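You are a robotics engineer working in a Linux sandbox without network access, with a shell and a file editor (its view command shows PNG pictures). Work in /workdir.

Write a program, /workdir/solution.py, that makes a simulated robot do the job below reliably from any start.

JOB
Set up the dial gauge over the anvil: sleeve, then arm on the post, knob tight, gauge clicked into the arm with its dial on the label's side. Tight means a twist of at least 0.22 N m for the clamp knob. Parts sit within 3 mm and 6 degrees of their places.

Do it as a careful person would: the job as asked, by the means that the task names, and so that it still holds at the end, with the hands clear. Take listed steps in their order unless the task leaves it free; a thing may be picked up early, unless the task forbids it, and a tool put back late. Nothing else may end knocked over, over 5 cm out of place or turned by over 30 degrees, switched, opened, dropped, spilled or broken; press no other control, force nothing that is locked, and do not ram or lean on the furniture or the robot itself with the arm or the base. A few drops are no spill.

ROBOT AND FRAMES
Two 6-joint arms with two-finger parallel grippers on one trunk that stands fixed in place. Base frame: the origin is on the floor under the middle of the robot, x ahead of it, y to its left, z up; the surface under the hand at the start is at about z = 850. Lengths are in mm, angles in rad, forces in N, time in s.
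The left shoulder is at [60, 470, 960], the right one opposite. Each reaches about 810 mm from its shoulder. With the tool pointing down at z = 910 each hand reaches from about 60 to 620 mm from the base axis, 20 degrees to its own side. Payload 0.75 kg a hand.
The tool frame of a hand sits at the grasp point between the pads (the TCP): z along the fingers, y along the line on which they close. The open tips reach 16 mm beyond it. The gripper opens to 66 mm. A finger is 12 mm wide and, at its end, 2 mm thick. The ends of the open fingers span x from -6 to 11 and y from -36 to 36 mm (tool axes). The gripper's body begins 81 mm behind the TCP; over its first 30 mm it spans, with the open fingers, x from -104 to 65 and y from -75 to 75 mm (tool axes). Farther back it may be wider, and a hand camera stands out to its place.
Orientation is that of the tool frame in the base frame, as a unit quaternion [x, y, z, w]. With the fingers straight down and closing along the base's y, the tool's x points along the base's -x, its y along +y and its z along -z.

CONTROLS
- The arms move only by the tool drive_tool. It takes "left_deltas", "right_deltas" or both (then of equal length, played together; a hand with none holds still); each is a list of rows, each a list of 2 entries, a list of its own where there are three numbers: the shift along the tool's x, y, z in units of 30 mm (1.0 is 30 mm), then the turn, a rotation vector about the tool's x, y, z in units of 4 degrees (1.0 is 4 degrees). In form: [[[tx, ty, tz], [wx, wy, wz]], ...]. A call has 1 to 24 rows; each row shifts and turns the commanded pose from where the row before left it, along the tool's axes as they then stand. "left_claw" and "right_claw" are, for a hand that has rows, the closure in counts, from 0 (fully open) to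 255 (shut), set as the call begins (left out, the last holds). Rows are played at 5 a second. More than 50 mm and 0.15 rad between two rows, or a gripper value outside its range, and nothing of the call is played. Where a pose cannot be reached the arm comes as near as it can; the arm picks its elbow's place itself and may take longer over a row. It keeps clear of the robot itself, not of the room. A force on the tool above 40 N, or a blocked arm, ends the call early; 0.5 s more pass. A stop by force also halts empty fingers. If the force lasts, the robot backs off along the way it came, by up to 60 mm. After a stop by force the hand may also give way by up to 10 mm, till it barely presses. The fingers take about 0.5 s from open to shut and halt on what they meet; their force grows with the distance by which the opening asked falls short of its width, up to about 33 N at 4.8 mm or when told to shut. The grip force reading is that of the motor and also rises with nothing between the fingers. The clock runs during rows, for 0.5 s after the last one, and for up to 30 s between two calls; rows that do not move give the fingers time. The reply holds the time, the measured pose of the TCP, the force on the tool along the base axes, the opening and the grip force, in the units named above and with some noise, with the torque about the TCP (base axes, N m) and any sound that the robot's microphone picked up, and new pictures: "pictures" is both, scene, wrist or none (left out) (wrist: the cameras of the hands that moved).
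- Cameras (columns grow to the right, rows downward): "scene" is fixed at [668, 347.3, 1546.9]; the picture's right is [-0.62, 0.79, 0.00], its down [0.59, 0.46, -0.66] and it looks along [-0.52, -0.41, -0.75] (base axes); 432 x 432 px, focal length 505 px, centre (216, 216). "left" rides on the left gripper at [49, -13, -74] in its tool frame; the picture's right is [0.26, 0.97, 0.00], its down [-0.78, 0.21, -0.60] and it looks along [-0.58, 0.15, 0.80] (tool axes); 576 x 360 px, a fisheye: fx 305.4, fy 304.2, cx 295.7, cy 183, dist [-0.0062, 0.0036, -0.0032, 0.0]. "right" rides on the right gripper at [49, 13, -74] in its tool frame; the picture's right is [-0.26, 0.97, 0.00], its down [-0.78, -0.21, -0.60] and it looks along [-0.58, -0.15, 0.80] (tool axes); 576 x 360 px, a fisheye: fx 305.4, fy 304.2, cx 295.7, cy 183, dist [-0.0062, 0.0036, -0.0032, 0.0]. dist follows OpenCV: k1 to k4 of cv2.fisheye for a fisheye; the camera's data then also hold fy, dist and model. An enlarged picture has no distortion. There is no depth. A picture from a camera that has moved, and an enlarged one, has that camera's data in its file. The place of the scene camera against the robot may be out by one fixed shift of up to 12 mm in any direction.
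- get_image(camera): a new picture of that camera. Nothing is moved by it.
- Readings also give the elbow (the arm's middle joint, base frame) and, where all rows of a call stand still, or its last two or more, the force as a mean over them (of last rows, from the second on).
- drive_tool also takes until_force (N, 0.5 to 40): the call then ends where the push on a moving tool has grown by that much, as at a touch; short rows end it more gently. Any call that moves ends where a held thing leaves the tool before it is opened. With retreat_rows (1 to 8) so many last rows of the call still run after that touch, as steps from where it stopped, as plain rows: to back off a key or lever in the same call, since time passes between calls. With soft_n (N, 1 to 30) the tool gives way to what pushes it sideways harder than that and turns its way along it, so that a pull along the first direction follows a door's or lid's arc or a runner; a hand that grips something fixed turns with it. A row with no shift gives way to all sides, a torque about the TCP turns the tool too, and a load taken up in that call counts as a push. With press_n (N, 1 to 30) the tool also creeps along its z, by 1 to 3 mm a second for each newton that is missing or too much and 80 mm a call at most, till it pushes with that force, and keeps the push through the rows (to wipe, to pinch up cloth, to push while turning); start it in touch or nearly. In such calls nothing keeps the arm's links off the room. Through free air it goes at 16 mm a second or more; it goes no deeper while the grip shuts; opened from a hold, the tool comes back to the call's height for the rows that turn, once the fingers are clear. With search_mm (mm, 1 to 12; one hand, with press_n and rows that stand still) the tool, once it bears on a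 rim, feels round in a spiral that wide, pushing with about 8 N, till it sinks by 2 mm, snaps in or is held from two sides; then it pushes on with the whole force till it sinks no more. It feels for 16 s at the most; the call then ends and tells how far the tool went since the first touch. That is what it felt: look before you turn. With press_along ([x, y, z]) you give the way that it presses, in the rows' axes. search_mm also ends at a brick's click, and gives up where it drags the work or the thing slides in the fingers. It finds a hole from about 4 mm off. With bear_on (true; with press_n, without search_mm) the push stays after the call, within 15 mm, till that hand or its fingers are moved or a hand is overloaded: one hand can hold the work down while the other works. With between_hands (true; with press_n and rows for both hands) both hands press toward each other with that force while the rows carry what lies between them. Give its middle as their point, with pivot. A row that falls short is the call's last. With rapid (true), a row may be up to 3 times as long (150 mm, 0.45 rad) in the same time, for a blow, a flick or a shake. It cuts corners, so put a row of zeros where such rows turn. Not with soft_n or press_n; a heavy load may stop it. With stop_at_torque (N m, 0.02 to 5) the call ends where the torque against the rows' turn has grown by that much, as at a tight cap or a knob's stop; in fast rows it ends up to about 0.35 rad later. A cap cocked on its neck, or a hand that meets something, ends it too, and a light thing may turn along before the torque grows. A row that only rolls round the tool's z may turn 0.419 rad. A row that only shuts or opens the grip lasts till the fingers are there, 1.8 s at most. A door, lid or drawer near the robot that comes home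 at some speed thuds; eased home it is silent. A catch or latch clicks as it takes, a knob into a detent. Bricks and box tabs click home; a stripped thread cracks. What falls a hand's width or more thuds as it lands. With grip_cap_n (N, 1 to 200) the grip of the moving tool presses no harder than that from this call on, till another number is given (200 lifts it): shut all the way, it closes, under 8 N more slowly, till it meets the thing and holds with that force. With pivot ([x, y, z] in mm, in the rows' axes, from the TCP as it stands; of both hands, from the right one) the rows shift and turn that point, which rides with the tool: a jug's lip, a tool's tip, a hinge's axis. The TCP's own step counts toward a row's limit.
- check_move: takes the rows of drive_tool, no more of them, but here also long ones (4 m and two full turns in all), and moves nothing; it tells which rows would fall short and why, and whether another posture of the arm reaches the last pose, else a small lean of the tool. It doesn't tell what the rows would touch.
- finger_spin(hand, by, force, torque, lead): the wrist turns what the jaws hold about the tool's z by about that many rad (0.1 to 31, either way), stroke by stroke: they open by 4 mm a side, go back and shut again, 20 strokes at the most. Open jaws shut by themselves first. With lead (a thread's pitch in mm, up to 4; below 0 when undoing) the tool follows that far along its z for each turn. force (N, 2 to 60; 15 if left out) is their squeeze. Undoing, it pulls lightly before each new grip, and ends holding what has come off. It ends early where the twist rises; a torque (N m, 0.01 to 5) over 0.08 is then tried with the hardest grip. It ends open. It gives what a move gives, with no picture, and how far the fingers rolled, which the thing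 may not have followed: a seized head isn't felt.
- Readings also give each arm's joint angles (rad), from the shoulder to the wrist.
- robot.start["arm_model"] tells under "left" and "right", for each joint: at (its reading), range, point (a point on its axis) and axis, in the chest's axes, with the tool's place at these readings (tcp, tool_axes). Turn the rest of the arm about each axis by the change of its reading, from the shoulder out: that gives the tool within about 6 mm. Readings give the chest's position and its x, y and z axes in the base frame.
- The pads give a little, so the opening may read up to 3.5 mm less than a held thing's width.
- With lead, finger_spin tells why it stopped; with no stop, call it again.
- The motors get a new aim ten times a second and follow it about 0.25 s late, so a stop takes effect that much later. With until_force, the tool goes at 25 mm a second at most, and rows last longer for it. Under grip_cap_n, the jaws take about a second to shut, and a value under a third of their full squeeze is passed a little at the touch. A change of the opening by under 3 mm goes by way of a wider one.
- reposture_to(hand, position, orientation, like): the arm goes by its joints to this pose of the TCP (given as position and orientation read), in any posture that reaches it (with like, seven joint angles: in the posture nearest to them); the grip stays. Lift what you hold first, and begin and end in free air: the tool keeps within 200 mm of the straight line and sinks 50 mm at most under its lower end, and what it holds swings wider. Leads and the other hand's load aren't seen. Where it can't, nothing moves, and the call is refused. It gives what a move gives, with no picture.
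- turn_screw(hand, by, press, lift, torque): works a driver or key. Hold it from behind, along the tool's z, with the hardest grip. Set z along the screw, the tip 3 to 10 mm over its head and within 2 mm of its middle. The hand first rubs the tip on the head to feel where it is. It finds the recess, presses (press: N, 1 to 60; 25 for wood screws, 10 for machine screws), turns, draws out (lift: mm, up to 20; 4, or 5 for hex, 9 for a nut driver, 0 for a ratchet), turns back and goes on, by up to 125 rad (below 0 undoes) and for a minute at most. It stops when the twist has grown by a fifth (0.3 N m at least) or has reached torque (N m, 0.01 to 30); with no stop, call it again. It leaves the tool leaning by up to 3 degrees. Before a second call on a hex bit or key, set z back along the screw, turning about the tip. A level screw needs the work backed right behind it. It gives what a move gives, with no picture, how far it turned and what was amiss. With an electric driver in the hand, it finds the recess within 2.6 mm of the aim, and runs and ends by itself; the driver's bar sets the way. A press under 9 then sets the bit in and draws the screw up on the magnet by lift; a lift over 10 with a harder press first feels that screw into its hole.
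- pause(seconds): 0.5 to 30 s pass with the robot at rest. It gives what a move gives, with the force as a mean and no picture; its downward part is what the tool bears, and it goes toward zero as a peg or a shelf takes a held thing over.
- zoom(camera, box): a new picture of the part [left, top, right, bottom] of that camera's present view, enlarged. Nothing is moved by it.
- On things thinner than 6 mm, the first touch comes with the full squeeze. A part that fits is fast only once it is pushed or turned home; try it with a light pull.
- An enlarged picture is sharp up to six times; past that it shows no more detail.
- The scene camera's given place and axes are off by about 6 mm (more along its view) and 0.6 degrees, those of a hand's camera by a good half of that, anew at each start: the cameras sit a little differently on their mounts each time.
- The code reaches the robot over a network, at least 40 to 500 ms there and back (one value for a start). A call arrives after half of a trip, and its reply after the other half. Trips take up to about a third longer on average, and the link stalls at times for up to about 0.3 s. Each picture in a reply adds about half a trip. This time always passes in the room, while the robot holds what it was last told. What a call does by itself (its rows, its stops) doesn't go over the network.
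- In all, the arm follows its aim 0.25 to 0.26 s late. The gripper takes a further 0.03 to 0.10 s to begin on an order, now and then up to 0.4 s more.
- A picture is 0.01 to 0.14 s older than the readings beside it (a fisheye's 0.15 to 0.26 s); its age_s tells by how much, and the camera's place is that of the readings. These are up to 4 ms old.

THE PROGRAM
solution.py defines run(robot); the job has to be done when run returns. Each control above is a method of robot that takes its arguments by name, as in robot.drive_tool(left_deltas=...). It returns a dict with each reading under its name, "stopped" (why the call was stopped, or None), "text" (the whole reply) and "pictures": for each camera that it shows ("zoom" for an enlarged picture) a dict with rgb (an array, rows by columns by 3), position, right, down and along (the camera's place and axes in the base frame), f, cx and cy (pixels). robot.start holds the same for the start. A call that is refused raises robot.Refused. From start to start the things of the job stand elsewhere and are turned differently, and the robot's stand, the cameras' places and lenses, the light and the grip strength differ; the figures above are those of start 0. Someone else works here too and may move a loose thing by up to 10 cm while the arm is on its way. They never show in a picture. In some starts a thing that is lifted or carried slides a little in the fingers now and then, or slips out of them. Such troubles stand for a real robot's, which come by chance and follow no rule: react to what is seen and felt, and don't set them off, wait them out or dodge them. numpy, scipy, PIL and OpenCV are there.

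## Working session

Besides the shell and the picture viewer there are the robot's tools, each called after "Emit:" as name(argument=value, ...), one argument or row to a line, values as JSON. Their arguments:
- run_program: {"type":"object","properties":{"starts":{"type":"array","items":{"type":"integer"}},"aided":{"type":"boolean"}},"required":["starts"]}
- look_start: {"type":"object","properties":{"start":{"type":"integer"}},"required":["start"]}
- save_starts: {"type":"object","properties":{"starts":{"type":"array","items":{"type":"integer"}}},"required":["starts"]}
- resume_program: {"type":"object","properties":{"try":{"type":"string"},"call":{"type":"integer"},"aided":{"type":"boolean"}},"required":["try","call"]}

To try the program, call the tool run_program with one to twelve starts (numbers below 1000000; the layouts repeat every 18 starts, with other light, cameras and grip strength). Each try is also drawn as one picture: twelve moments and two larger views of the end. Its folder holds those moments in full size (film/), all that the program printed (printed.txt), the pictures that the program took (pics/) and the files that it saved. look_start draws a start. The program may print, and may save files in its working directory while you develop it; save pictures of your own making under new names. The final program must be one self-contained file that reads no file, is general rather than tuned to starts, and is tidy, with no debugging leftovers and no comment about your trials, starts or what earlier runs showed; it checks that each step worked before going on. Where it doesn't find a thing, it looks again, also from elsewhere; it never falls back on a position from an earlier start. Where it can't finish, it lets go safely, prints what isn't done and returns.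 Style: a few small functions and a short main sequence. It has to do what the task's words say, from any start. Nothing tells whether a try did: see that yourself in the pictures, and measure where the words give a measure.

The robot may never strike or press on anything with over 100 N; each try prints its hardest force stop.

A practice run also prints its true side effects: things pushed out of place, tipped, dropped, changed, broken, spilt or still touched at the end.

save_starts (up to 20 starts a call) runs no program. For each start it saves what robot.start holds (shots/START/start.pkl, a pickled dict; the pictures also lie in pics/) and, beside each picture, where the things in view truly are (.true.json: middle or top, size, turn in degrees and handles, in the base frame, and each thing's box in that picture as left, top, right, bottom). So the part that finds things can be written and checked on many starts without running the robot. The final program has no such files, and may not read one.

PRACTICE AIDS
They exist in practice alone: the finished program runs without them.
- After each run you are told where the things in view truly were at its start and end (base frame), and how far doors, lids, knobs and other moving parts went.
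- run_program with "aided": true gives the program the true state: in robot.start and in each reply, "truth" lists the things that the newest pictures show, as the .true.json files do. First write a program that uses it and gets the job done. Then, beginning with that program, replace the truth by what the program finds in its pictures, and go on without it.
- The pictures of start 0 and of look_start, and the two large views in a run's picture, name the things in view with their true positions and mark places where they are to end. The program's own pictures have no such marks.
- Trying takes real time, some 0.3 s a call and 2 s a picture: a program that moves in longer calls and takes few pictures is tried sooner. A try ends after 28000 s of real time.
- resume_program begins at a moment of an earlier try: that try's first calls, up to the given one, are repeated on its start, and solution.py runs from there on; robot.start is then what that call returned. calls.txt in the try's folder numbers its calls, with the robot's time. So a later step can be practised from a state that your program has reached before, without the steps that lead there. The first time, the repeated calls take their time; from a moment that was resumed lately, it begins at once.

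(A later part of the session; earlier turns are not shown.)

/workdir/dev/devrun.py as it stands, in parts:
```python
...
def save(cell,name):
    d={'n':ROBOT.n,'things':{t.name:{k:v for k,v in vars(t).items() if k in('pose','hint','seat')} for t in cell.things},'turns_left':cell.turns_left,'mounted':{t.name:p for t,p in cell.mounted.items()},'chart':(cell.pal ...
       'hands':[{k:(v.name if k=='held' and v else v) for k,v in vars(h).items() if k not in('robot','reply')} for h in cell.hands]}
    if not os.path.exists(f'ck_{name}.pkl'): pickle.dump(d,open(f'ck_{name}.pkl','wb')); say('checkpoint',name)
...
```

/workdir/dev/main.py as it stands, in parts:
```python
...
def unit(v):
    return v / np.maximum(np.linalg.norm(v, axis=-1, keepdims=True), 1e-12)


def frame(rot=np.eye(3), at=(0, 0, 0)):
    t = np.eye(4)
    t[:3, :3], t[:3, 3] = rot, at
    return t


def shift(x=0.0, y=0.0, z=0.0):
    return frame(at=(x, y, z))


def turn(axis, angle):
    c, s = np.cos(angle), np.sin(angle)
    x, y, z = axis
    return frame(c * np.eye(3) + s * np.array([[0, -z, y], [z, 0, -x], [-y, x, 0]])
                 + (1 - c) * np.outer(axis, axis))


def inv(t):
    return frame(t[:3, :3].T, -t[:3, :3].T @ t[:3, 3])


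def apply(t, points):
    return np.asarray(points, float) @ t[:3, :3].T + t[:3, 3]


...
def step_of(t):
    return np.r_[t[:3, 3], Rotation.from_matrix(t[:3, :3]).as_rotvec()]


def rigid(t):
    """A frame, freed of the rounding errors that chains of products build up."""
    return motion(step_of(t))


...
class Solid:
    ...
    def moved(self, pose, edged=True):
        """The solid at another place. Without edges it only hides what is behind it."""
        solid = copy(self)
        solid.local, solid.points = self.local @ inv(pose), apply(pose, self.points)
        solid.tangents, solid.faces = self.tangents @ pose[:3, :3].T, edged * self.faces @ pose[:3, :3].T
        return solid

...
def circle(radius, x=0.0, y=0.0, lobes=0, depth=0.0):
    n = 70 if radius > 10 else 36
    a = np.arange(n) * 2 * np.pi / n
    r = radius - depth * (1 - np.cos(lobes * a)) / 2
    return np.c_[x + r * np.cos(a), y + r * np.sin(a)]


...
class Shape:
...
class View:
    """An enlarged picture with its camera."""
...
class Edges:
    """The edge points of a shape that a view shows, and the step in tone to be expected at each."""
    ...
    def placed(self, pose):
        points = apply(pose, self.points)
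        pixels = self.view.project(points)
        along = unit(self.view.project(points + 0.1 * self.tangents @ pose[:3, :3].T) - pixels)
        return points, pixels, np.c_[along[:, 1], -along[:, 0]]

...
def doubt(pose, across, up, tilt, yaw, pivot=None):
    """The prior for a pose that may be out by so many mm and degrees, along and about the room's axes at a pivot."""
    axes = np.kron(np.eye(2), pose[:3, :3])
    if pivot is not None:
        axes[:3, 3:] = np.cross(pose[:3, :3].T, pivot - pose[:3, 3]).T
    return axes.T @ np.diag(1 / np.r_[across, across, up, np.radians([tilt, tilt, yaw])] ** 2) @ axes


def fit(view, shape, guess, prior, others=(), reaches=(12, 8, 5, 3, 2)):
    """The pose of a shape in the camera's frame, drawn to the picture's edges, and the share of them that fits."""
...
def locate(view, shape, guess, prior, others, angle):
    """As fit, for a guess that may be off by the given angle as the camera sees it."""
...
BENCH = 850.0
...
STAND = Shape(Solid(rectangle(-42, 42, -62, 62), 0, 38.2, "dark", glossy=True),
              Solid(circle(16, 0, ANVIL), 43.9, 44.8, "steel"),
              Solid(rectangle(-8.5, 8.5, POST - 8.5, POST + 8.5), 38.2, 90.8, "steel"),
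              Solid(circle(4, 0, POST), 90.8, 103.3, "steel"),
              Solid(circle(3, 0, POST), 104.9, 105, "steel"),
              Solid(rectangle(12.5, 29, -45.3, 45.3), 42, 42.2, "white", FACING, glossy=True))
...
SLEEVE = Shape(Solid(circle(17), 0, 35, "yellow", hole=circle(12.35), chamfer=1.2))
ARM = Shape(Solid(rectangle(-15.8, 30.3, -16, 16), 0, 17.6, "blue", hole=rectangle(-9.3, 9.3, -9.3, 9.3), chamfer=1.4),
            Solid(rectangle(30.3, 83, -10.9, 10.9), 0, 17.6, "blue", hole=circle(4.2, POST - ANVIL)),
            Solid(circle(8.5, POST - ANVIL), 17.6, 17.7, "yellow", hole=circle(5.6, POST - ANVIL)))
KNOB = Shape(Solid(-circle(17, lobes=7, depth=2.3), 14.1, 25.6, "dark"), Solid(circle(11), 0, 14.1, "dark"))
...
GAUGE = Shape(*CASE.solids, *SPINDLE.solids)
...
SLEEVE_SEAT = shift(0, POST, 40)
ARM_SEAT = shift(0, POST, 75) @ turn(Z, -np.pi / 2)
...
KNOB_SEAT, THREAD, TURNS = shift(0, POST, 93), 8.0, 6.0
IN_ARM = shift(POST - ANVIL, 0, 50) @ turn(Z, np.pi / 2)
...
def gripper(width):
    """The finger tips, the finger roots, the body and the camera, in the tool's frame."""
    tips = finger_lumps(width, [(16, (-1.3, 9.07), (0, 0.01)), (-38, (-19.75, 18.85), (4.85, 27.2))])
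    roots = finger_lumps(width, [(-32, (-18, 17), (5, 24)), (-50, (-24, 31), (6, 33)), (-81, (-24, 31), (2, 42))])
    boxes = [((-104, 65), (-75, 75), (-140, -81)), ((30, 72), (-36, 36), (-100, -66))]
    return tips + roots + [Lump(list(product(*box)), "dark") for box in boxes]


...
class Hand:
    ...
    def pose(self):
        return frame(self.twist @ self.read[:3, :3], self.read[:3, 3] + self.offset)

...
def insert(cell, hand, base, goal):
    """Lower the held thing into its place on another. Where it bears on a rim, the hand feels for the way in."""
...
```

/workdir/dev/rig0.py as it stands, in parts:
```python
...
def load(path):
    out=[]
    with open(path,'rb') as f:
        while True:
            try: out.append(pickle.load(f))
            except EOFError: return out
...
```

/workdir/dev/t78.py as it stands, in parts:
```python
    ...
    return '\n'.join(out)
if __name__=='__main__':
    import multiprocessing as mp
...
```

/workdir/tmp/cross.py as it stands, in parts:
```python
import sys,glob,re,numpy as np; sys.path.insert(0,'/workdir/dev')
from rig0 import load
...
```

View /workdir/runs/040_start93/film.png

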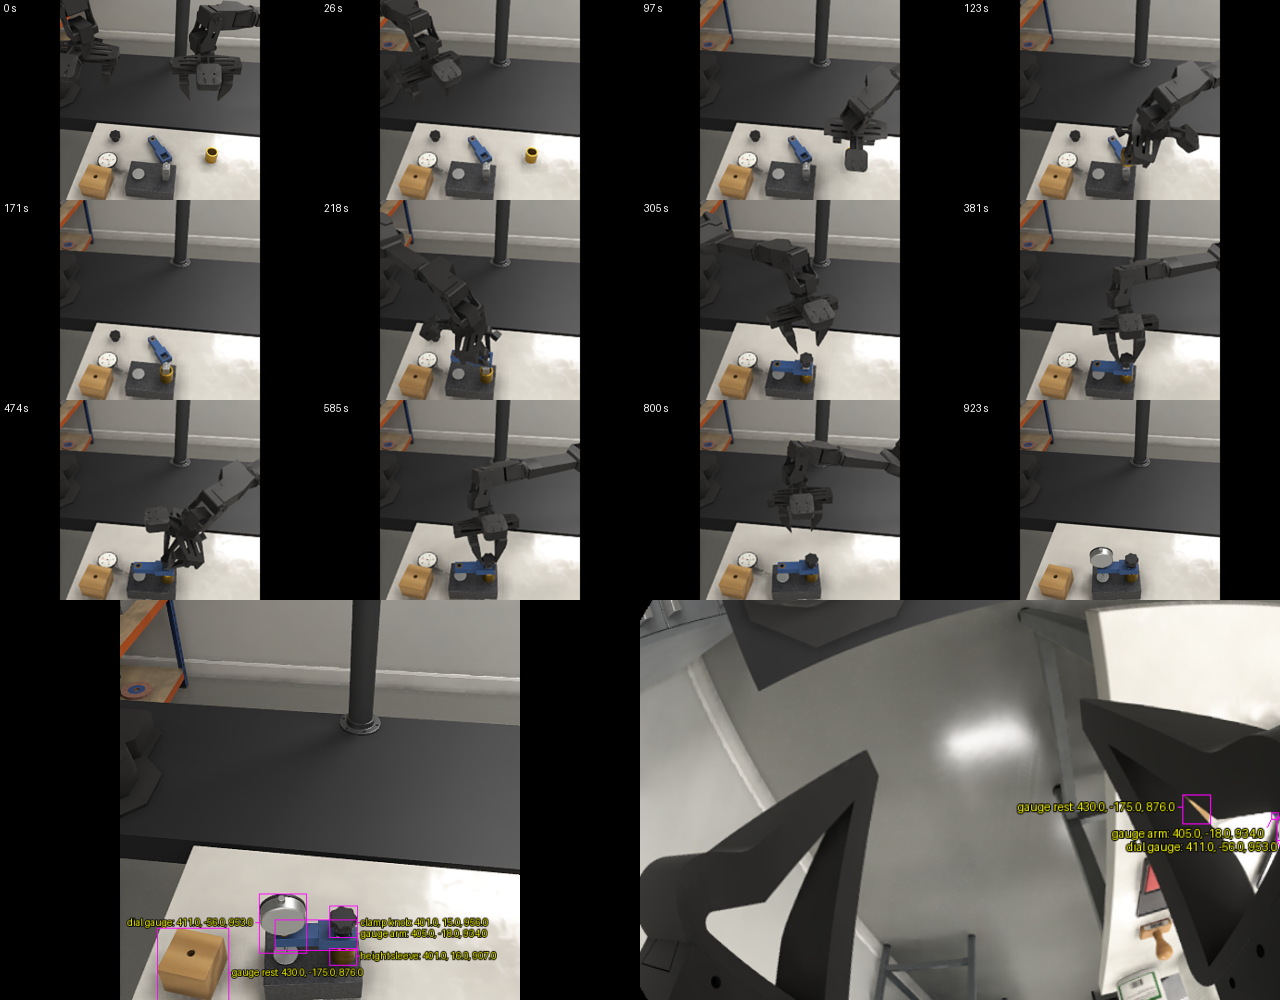

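View /workdir/runs/040_start94/film.png

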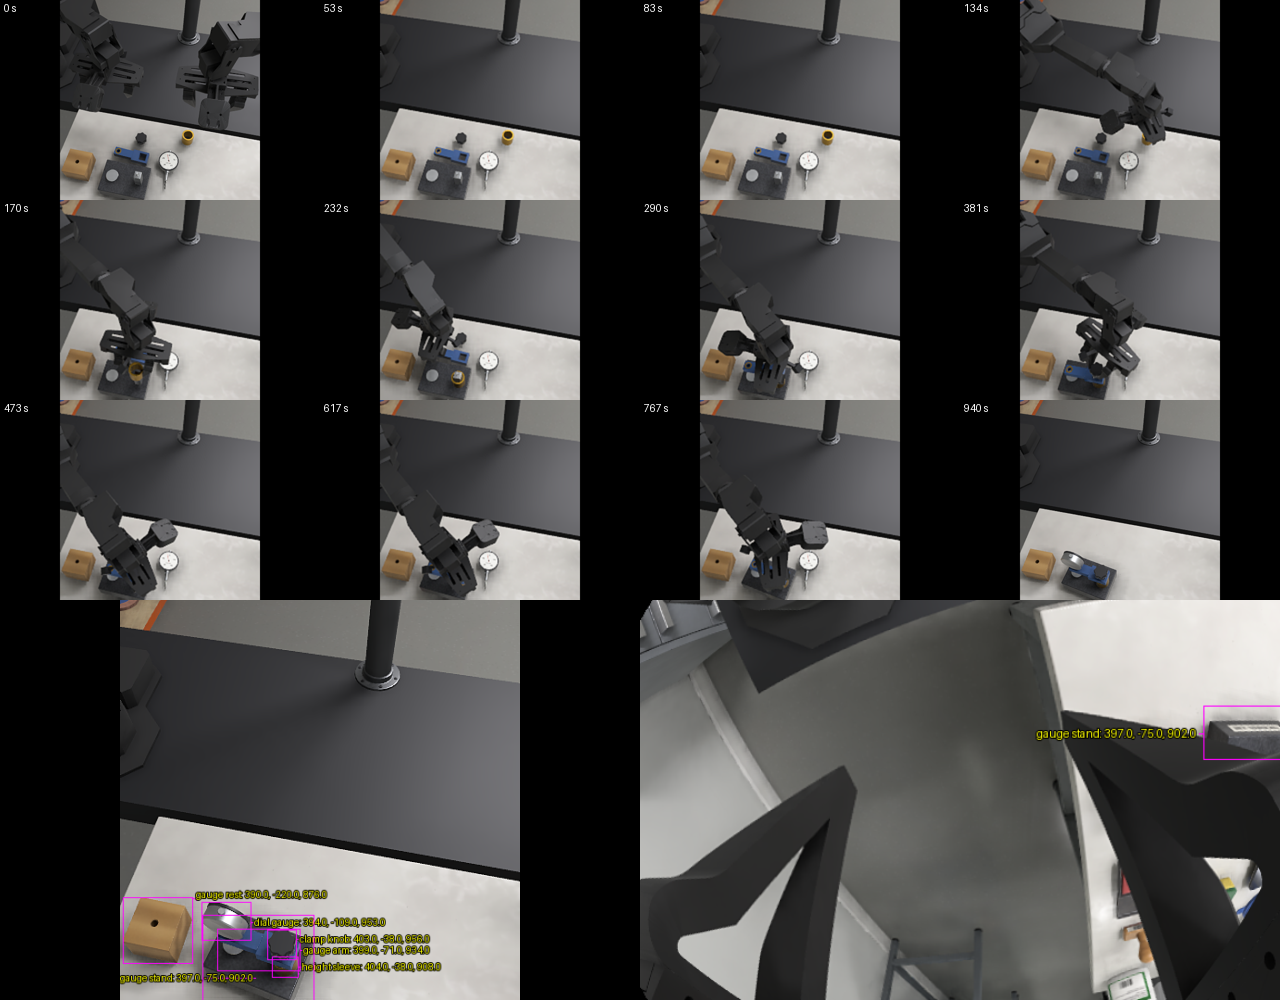

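```bash
cd /workdir; export OMP_NUM_THREADS=1 OPENBLAS_NUM_THREADS=1; cat runs/040_start93/pics/532_zoom.json; cat > dev/endfit.py <<'E'
"""gauge against the stand in the last hand pictures of unaided runs"""
import sys,glob,json,os; sys.path.insert(0,'/workdir/dev')
from main import *
from PIL import Image
np.set_printoptions(precision=1,suppress=True,linewidth=200,floatmode='fixed')
T={90:((398,60),(405,-12),(401,22,-85)),91:((453,-98),(462,-169),(459,-135,-81)),92:((400,-47),(404,-119),(401,-85,-88)),93:((401,15),(411,-56),None),
94:((403,-38),(394,-109),(397,-75,-99)),95:((402,62),(411,-10),(407,24,-83)),96:((455,153),(455,81),(455,115,-90)),97:((402,57),(406,-15),None),98:((453,6),(455,-66),None),
99:((455,103),(455,31),(456,65,-89)),100:((456,3),(456,-69),None),101:((405,-45),(404,-117),(405,-83,-90))}
def one(n):
    k,g,s=T[n]; d=unit(np.subtract(g,k)*1.); yaw=np.arctan2(d[1],d[0])+np.pi/2
    S=shift(*(np.array(k)+38*d),BENCH)@turn(Z,yaw); out=f'{n}'
    if s:
        St=shift(s[0],s[1],BENCH)@turn(Z,np.radians(s[2]+90)); out+=f' true off {apply(inv(St),[*g,0])[:2]-(0,-34)}'
    f=sorted(glob.glob(f'/workdir/runs/040_start{n}/pics/*_zoom.png'))[-1]
    p=json.load(open(f[:-3]+'json')); p['rgb']=np.array(Image.open(f).convert('RGB')); v=View(p)
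    parts=[(SLEEVE,SLEEVE_SEAT),(ARM,ARM_SEAT),(KNOB,KNOB_SEAT),(GAUGE,ARM_SEAT@IN_ARM)]
    whole=Shape(*STAND.solids,*[x.moved(at,sh is not KNOB) for sh,at in parts for x in sh.solids])
    fing=[(Shape(*gripper(66)[:4]),inv(frame(np.array([[.26,.97,0],[-.78,.21,-.6],[-.58,.15,.8]]).T,(49,-13,-74)))),(Shape(*gripper(66)[:4]),inv(frame(np.array([[-.26,.97,0],[-.78,-.21,-.6],[-.58,-.15,.8]]).T,(49,13,-74))))]
    res=[]
    for fg in fing:
        fg=(fg[0],rigid(fg[1])); P,sc=locate(v,whole,inv(v.pose)@S,doubt(S,10,10,4,4,v.pose[:3,3]),[fg],.2); res.append((sc,P,fg))
    sc,P,fg=max(res,key=lambda r:r[0])
    bare=Shape(*STAND.solids,*[x.moved(at,False) for sh,at in parts for x in sh.solids])
    B,sb=fit(v,bare,P,doubt(S,3,3,2,3),[fg],(5,3,2,2))
    A0=B@ARM_SEAT; A,sa=fit(v,ARM,A0,doubt(S@ARM_SEAT,1,1,.5,4),[fg,(STAND,B),(KNOB,B@KNOB_SEAT),(GAUGE,A0@IN_ARM)],(8,5,3,2,2))
    G,sg=fit(v,GAUGE,A@IN_ARM,doubt(S@ARM_SEAT@IN_ARM,2,2,1,4),[fg,(STAND,B),(KNOB,B@KNOB_SEAT),(ARM,A)],(8,5,3,2,2))
    six=lambda t: step_of(t)*[1,1,1,57.3,57.3,57.3]
    im=v.rgb.copy()
    for sh,p_,c in ((bare,B,(0,255,0)),(ARM,A,(255,0,255)),(GAUGE,G,(255,0,0))):
        e=Edges(v,sh,p_,[fg],most=600)
        for q in e.placed(p_)[1]: cv2.circle(im,tuple(q.astype(int)),1,c,-1)
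    cv2.putText(im,str(n),(8,40),0,1.4,(255,255,0),3)
    return out+f' | fit {sb:.2f} {sa:.2f} {sg:.2f} arm yaw {six(inv(A0)@A)[5]:.1f} hole off {(inv(B)@A@IN_ARM)[:2,3]-(0,-34)} gauge {six(inv(B@ARM_SEAT@IN_ARM)@G)}',cv2.resize(im,(400,400),interpolation=cv2.INTER_AREA)
if __name__=='__main__':
    import multiprocessing as mp
    with mp.Pool(2) as p: R=p.map(one,sorted(T))
    for r in R: print(r[0])
    Image.fromarray(np.vstack([np.hstack([r[1] for r in R[i:i+4]]) for i in (0,4,8)])).save('/workdir/tmp/end040.png')
E
time python3 dev/endfit.py
```

```text
{"position": [338.4, -163.6, 1183.2], "right": [0.1145, -0.6788, -0.7253], "down": [-0.8875, 0.2581, -0.3817], "along": [0.4464, 0.6874, -0.5729], "f": 360.0, "cx": 304.3, "cy": 294.3, "age_s": 0.216}90 true off [ 1.0 -0.2] | fit 0.86 0.72 0.77 arm yaw 1.5 hole off [0.6 1.1] gauge [ 0.7  0.5 -0.8 -0.4 -1.0  1.4]
91 true off [-2.4 -0.1] | fit 0.96 0.80 0.80 arm yaw -1.4 hole off [-1.0  0.0] gauge [ 0.3 -0.1 -0.5 -0.0  0.5 -1.9]
92 true off [ 1.8 -0.1] | fit 0.97 0.84 0.81 arm yaw 0.9 hole off [0.7 0.3] gauge [ 0.9 -0.6 -1.5  0.5 -0.8 -1.2]
93 | fit 0.77 0.82 0.76 arm yaw -0.7 hole off [-0.2 -0.2] gauge [ 0.9 -0.2  0.4  0.1  0.2  2.5]
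94 true off [ 2.4 -0.1] | fit 0.90 0.72 0.75 arm yaw 1.3 hole off [2.6 0.5] gauge [ 3.7  0.9  0.8 -0.7  0.5 -0.0]
95 true off [-0.2 -0.2] | fit 0.98 0.76 0.79 arm yaw -0.0 hole off [-0.7  0.3] gauge [-0.6  0.5 -0.8 -0.3 -0.6  0.9]
96 true off [0.0 0.0] | fit 0.96 0.82 0.78 arm yaw 0.2 hole off [1.1 0.5] gauge [ 2.3  0.0 -0.9 -0.2  0.1 -0.3]
97 | fit 0.97 0.77 0.80 arm yaw 0.5 hole off [0.4 0.3] gauge [ 0.6 -0.3 -1.3 -0.0 -0.8 -0.4]
98 | fit 0.96 0.78 0.79 arm yaw -0.6 hole off [-1.0  0.1] gauge [-0.8  0.3 -0.6  0.1 -0.6 -1.0]
99 true off [-1.6  0.0] | fit 0.95 0.78 0.81 arm yaw -0.8 hole off [-1.5 -0.0] gauge [-1.4 -0.3 -1.0 -0.1 -0.4 -0.6]
100 | fit 0.96 0.71 0.74 arm yaw -0.2 hole off [-0.7  0.3] gauge [-0.5  0.0 -0.6 -0.3 -0.2 -0.6]
101 true off [-1.0  0.0] | fit 0.88 0.78 0.76 arm yaw -1.1 hole off [-0.3 -0.1] gauge [ 1.3  0.1 -0.2 -0.4  1.2 -0.5]
real	0m7.060s
user	0m11.584s
sys	0m0.340s
```

View /workdir/tmp/end040.png

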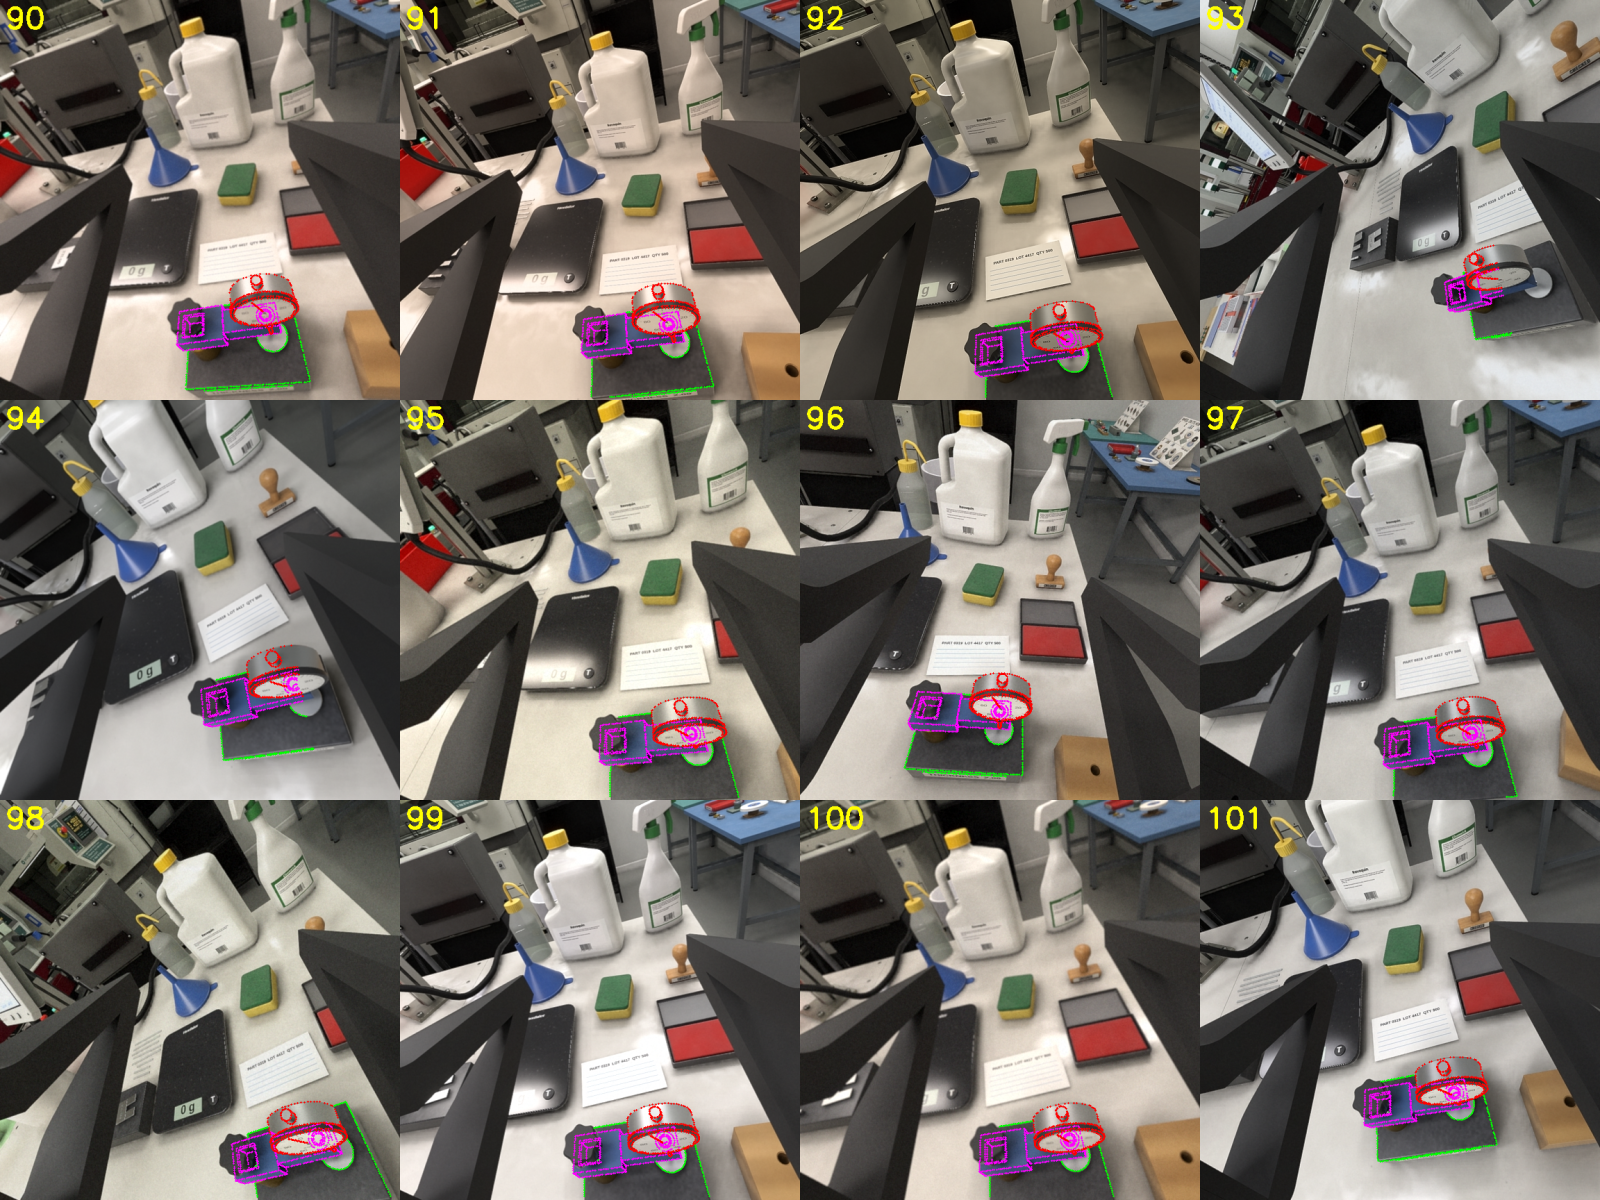

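```bash
cd /workdir; python3 - <<'E'
from PIL import Image
ims=[Image.open(f'runs/040_start{n}/film.png').convert('RGB') for n in (95,96,100)]
W=Image.new('RGB',(1280,1800))
for i,m in enumerate(ims): W.paste(m.crop((0,0,1280,600)),(0,600*i))
W.save('tmp/films.png')
E
cmp solution.py dev/final_040.py && cmp solution.py runs/040_start93/solution.py && echo same
```

```text
same
```

View /workdir/tmp/films.png

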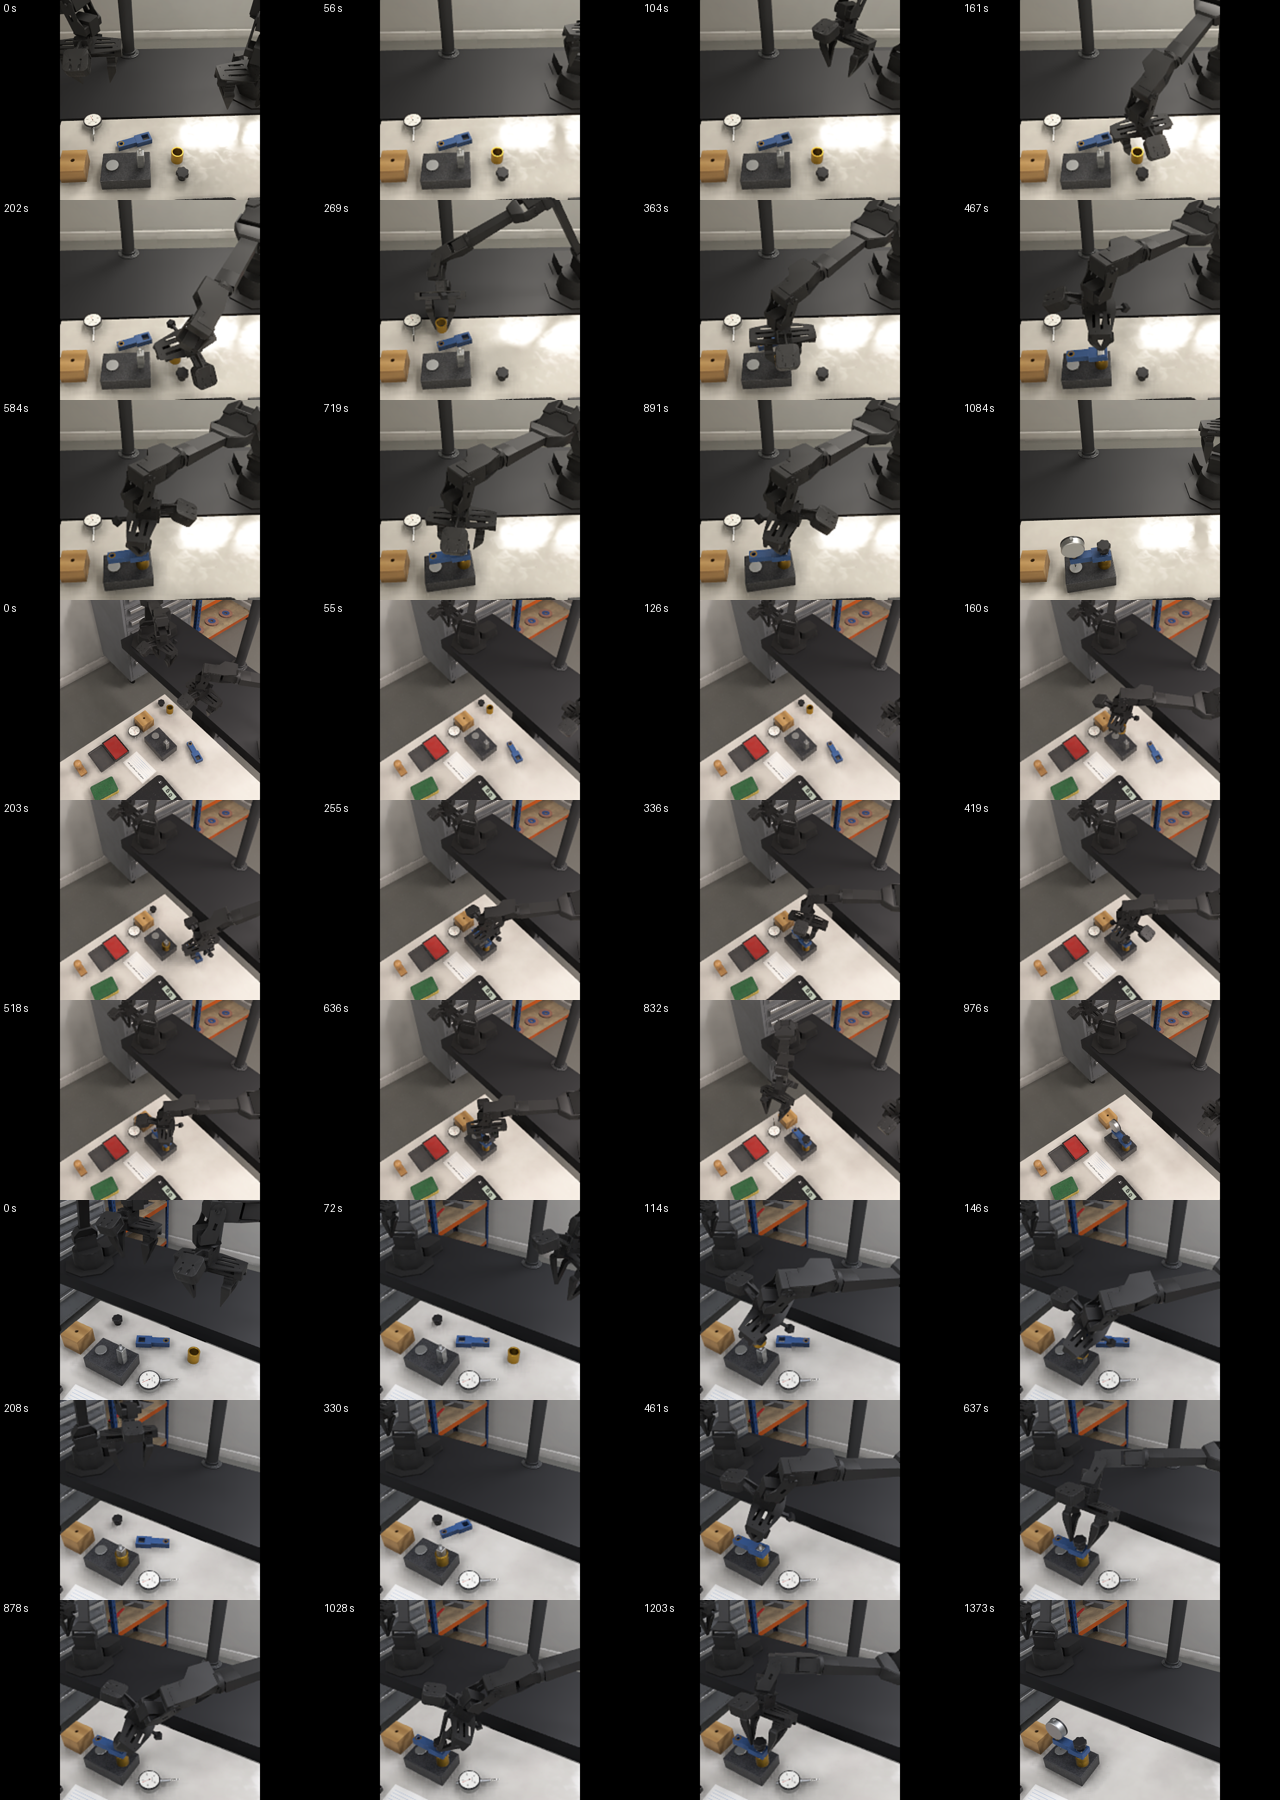

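```bash
cd /workdir; export OMP_NUM_THREADS=1 OPENBLAS_NUM_THREADS=1; python3 dev/yaws.py 037 | cut -c1-260; for d in runs/037_start*; do echo -n "${d: -2}: "; grep -h "swing\|CHECK_CLAMP\|SQUARE_ARM\|CENTRE_GAUGE" $d/out.txt | sed -E 's/^\[[0-9]+\] +//; s/swing (\S+) true .* yaw (\S+) tilt \S+ true .* yaw (\S+) tilt \S+ true .*/\1(\2,\3)/; s/CHECK_CLAMP.*/|C/; s/SQUARE_ARM.*/|S/; s/CENTRE_GAUGE.*/|G/' | python3 -c "
import sys,re
print(' '.join(re.sub(r'\((\S+),(\S+)\)',lambda m:f'[{float(m[1])-float(m[2]):.0f}]',l.strip())[:14] for l in sys.stdin))"; done
```

```text
037_start72 <0 t0 t1 t0 t-1 P-1 P0 >0 >2 >1 >2 | seen ['-0.1'] gauge off [ 1.8 -0.1] z 953.0 yaw 0.0 stand [405.0, 18.0] -88.0
037_start73 <0 t0 t-2 P-2 P-3 P-2 >-2 >-1 >-2 >0 | seen ['-2.1'] gauge off [-0.4 -0. ] z 954.0 yaw -1.0 stand [454.0, -132.0] -91.0
037_start75 <0 t0 t-1 t0 t-1 t-2 t-3 P-3 P-2 P-3 P-2 >-2 >-3 >-2 >-1 >0 | seen ['-2.8'] gauge off [-1.2 -0.1] z 954.0 yaw 0.0 stand [410.0, -20.0] -83.0
037_start77 <0 t0 t-1 t-2 P-2 P-3 >-3 >-2 >1 | seen ['-2.6'] gauge off [ 1.2 -0.1] z 954.0 yaw 2.0 stand [407.0, 18.0] -87.0
037_start78 <0 t0 P0 P-1 P-2 >-2 >-1 >0 >1 | seen ['-2.6'] gauge off [101. -30.] z 860.0 yaw 46.0 stand [455.0, 115.0] -90.0
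037_start80 <0 t0 t-1 t0 t-2 t-3 P-3 P-1 P-2 >-2 >-1 >0 | seen ['-2.1'] gauge off [-0.4 -0. ] z 953.0 yaw 0.0 stand [457.0, -36.0] -91.0
037_start82 <0 t0 t1 t0 t2 t0 t2 t1 t2 t1 t0 P0 P-1 P0 >0 | seen ['-0.7'] gauge off [-0.3  0.9] z 953.0 yaw 0.0 stand [451.0, -36.0] -93.0
037_start84 <0 t0 t-1 t0 t-1 P-2 >-2 >-1 >0 | seen ['-1.7'] gauge off [ 0.2 -0.1] z 954.0 yaw 1.0 stand [404.0, -30.0] -87.0
037_start86 <0 t0 t-1 t0 t-1 t0 t-1 t0 t-1 t0 t-3 P-3 P-2 P-3 >-3 >-2 >-1 | seen ['-3.2'] gauge off [-3.2  0.1] z 954.0 yaw -1.0 stand [407.0, -29.0] -88.0
037_start87 <0 t0 t-1 t0 P0 P-1 P0 P-1 P0 P1 P0 >0 >1 >-1 >1 >2 | seen ['0.7'] gauge off [2. 0.] z 953.0 yaw 2.0 stand [455.0, 114.0] -90.0
037_start88 <0 t0 P0 P-1 P-2 >-2 >0 >-1 >0 | seen ['-1.3'] gauge off [0.6 0. ] z 953.0 yaw -1.0 stand [405.0, -86.0] -91.0
037_start89 <0 t0 t-1 t0 t-1 t0 t-1 t0 t-1 t0 t-1 t0 t-1 t0 t-1 t0 t-1 t-2 P-2 P-1 P-2 P-1 P-2 P-1 P-2 >-2 >-1 >-2 >-1 >0 | seen ['-1.8'] gauge off [-1.2  0.8] z 954.0 yaw -1.0 stand [467.0, -76.0] -81.0
72: |C -0.1[0] |G 0.0[2]
73: |C -2.1[-2] |S -2.0[-2] -1.9[-2] -1.9[-2] -1.8[-2] -1.6[-1] -1.6[-1] -1.1[-2] 0.4[0] |C 0.1[0] |G 0.6[0]
75: |C -2.8[-2] |S -2.4[-2] -2.4[-2] -2.3[-2] -2.2[-2] -2.2[-3] -2.0[-2] -2.0[-2] -1.1[-1] -0.2[0] |C 0.3[0] |G 0.9[0]
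77: |C -2.6[-3] |S -2.5[-3] -2.5[-3] -2.4[-2] -2.3[-2] -2.2[-2] -2.1[-2] -1.9[-2] -1.2[-2] 1.2[1] |C 1.2[1] |G 1.5[1] 1.5[1] 1.5[1] 1.6[1]
78: |C -2.6[-2] |S -2.6[-2] -2.5[-2] -2.6[-2] -2.4[-2] -2.4[-2] -2.2[-2] -2.3[-2] -2.3[-2] -2.3[-1] |C 0.1[1]
80: |C -2.1[-2] |S -1.8[-2] -1.7[-2] -1.5[-2] -1.0[-1] -0.0[0] |C -0.0[0] |G -0.0[0]
82: |C -0.7[0] |G -0.6[0]
84: |C -1.7[-2] |S -1.6[-2] -1.6[-2] -1.5[-2] -1.3[-1] -1.0[-1] 0.2[0] |C 0.3[0] |G 0.7[0]
86: |C -3.2[-3] |S -2.9[-3] -2.9[-3] -2.8[-3] -2.8[-3] -2.7[-3] -2.6[-2] -2.4[-2] -2.4[-2] -2.2[-2] |C -1.8[-1] |G -1.5[-1] -1.6[-1] -1.5[-1] -1.3[-1]
87: |C 0.7[0] |G 1.5[1] 1.6[2] 1.7[2] 1.8[2]
88: |C -1.3[-2] |S 0.2[0] |C -0.0[-1] |G 0.5[0]
89: |C -1.8[-2] |S -1.7[-2] -1.7[-2] -1.8[-1] -1.8[-1] -1.5[-2] -1.3[-1] -1.1[-1] -0.5[0] |C -0.5[0] |G -0.1[0]
```

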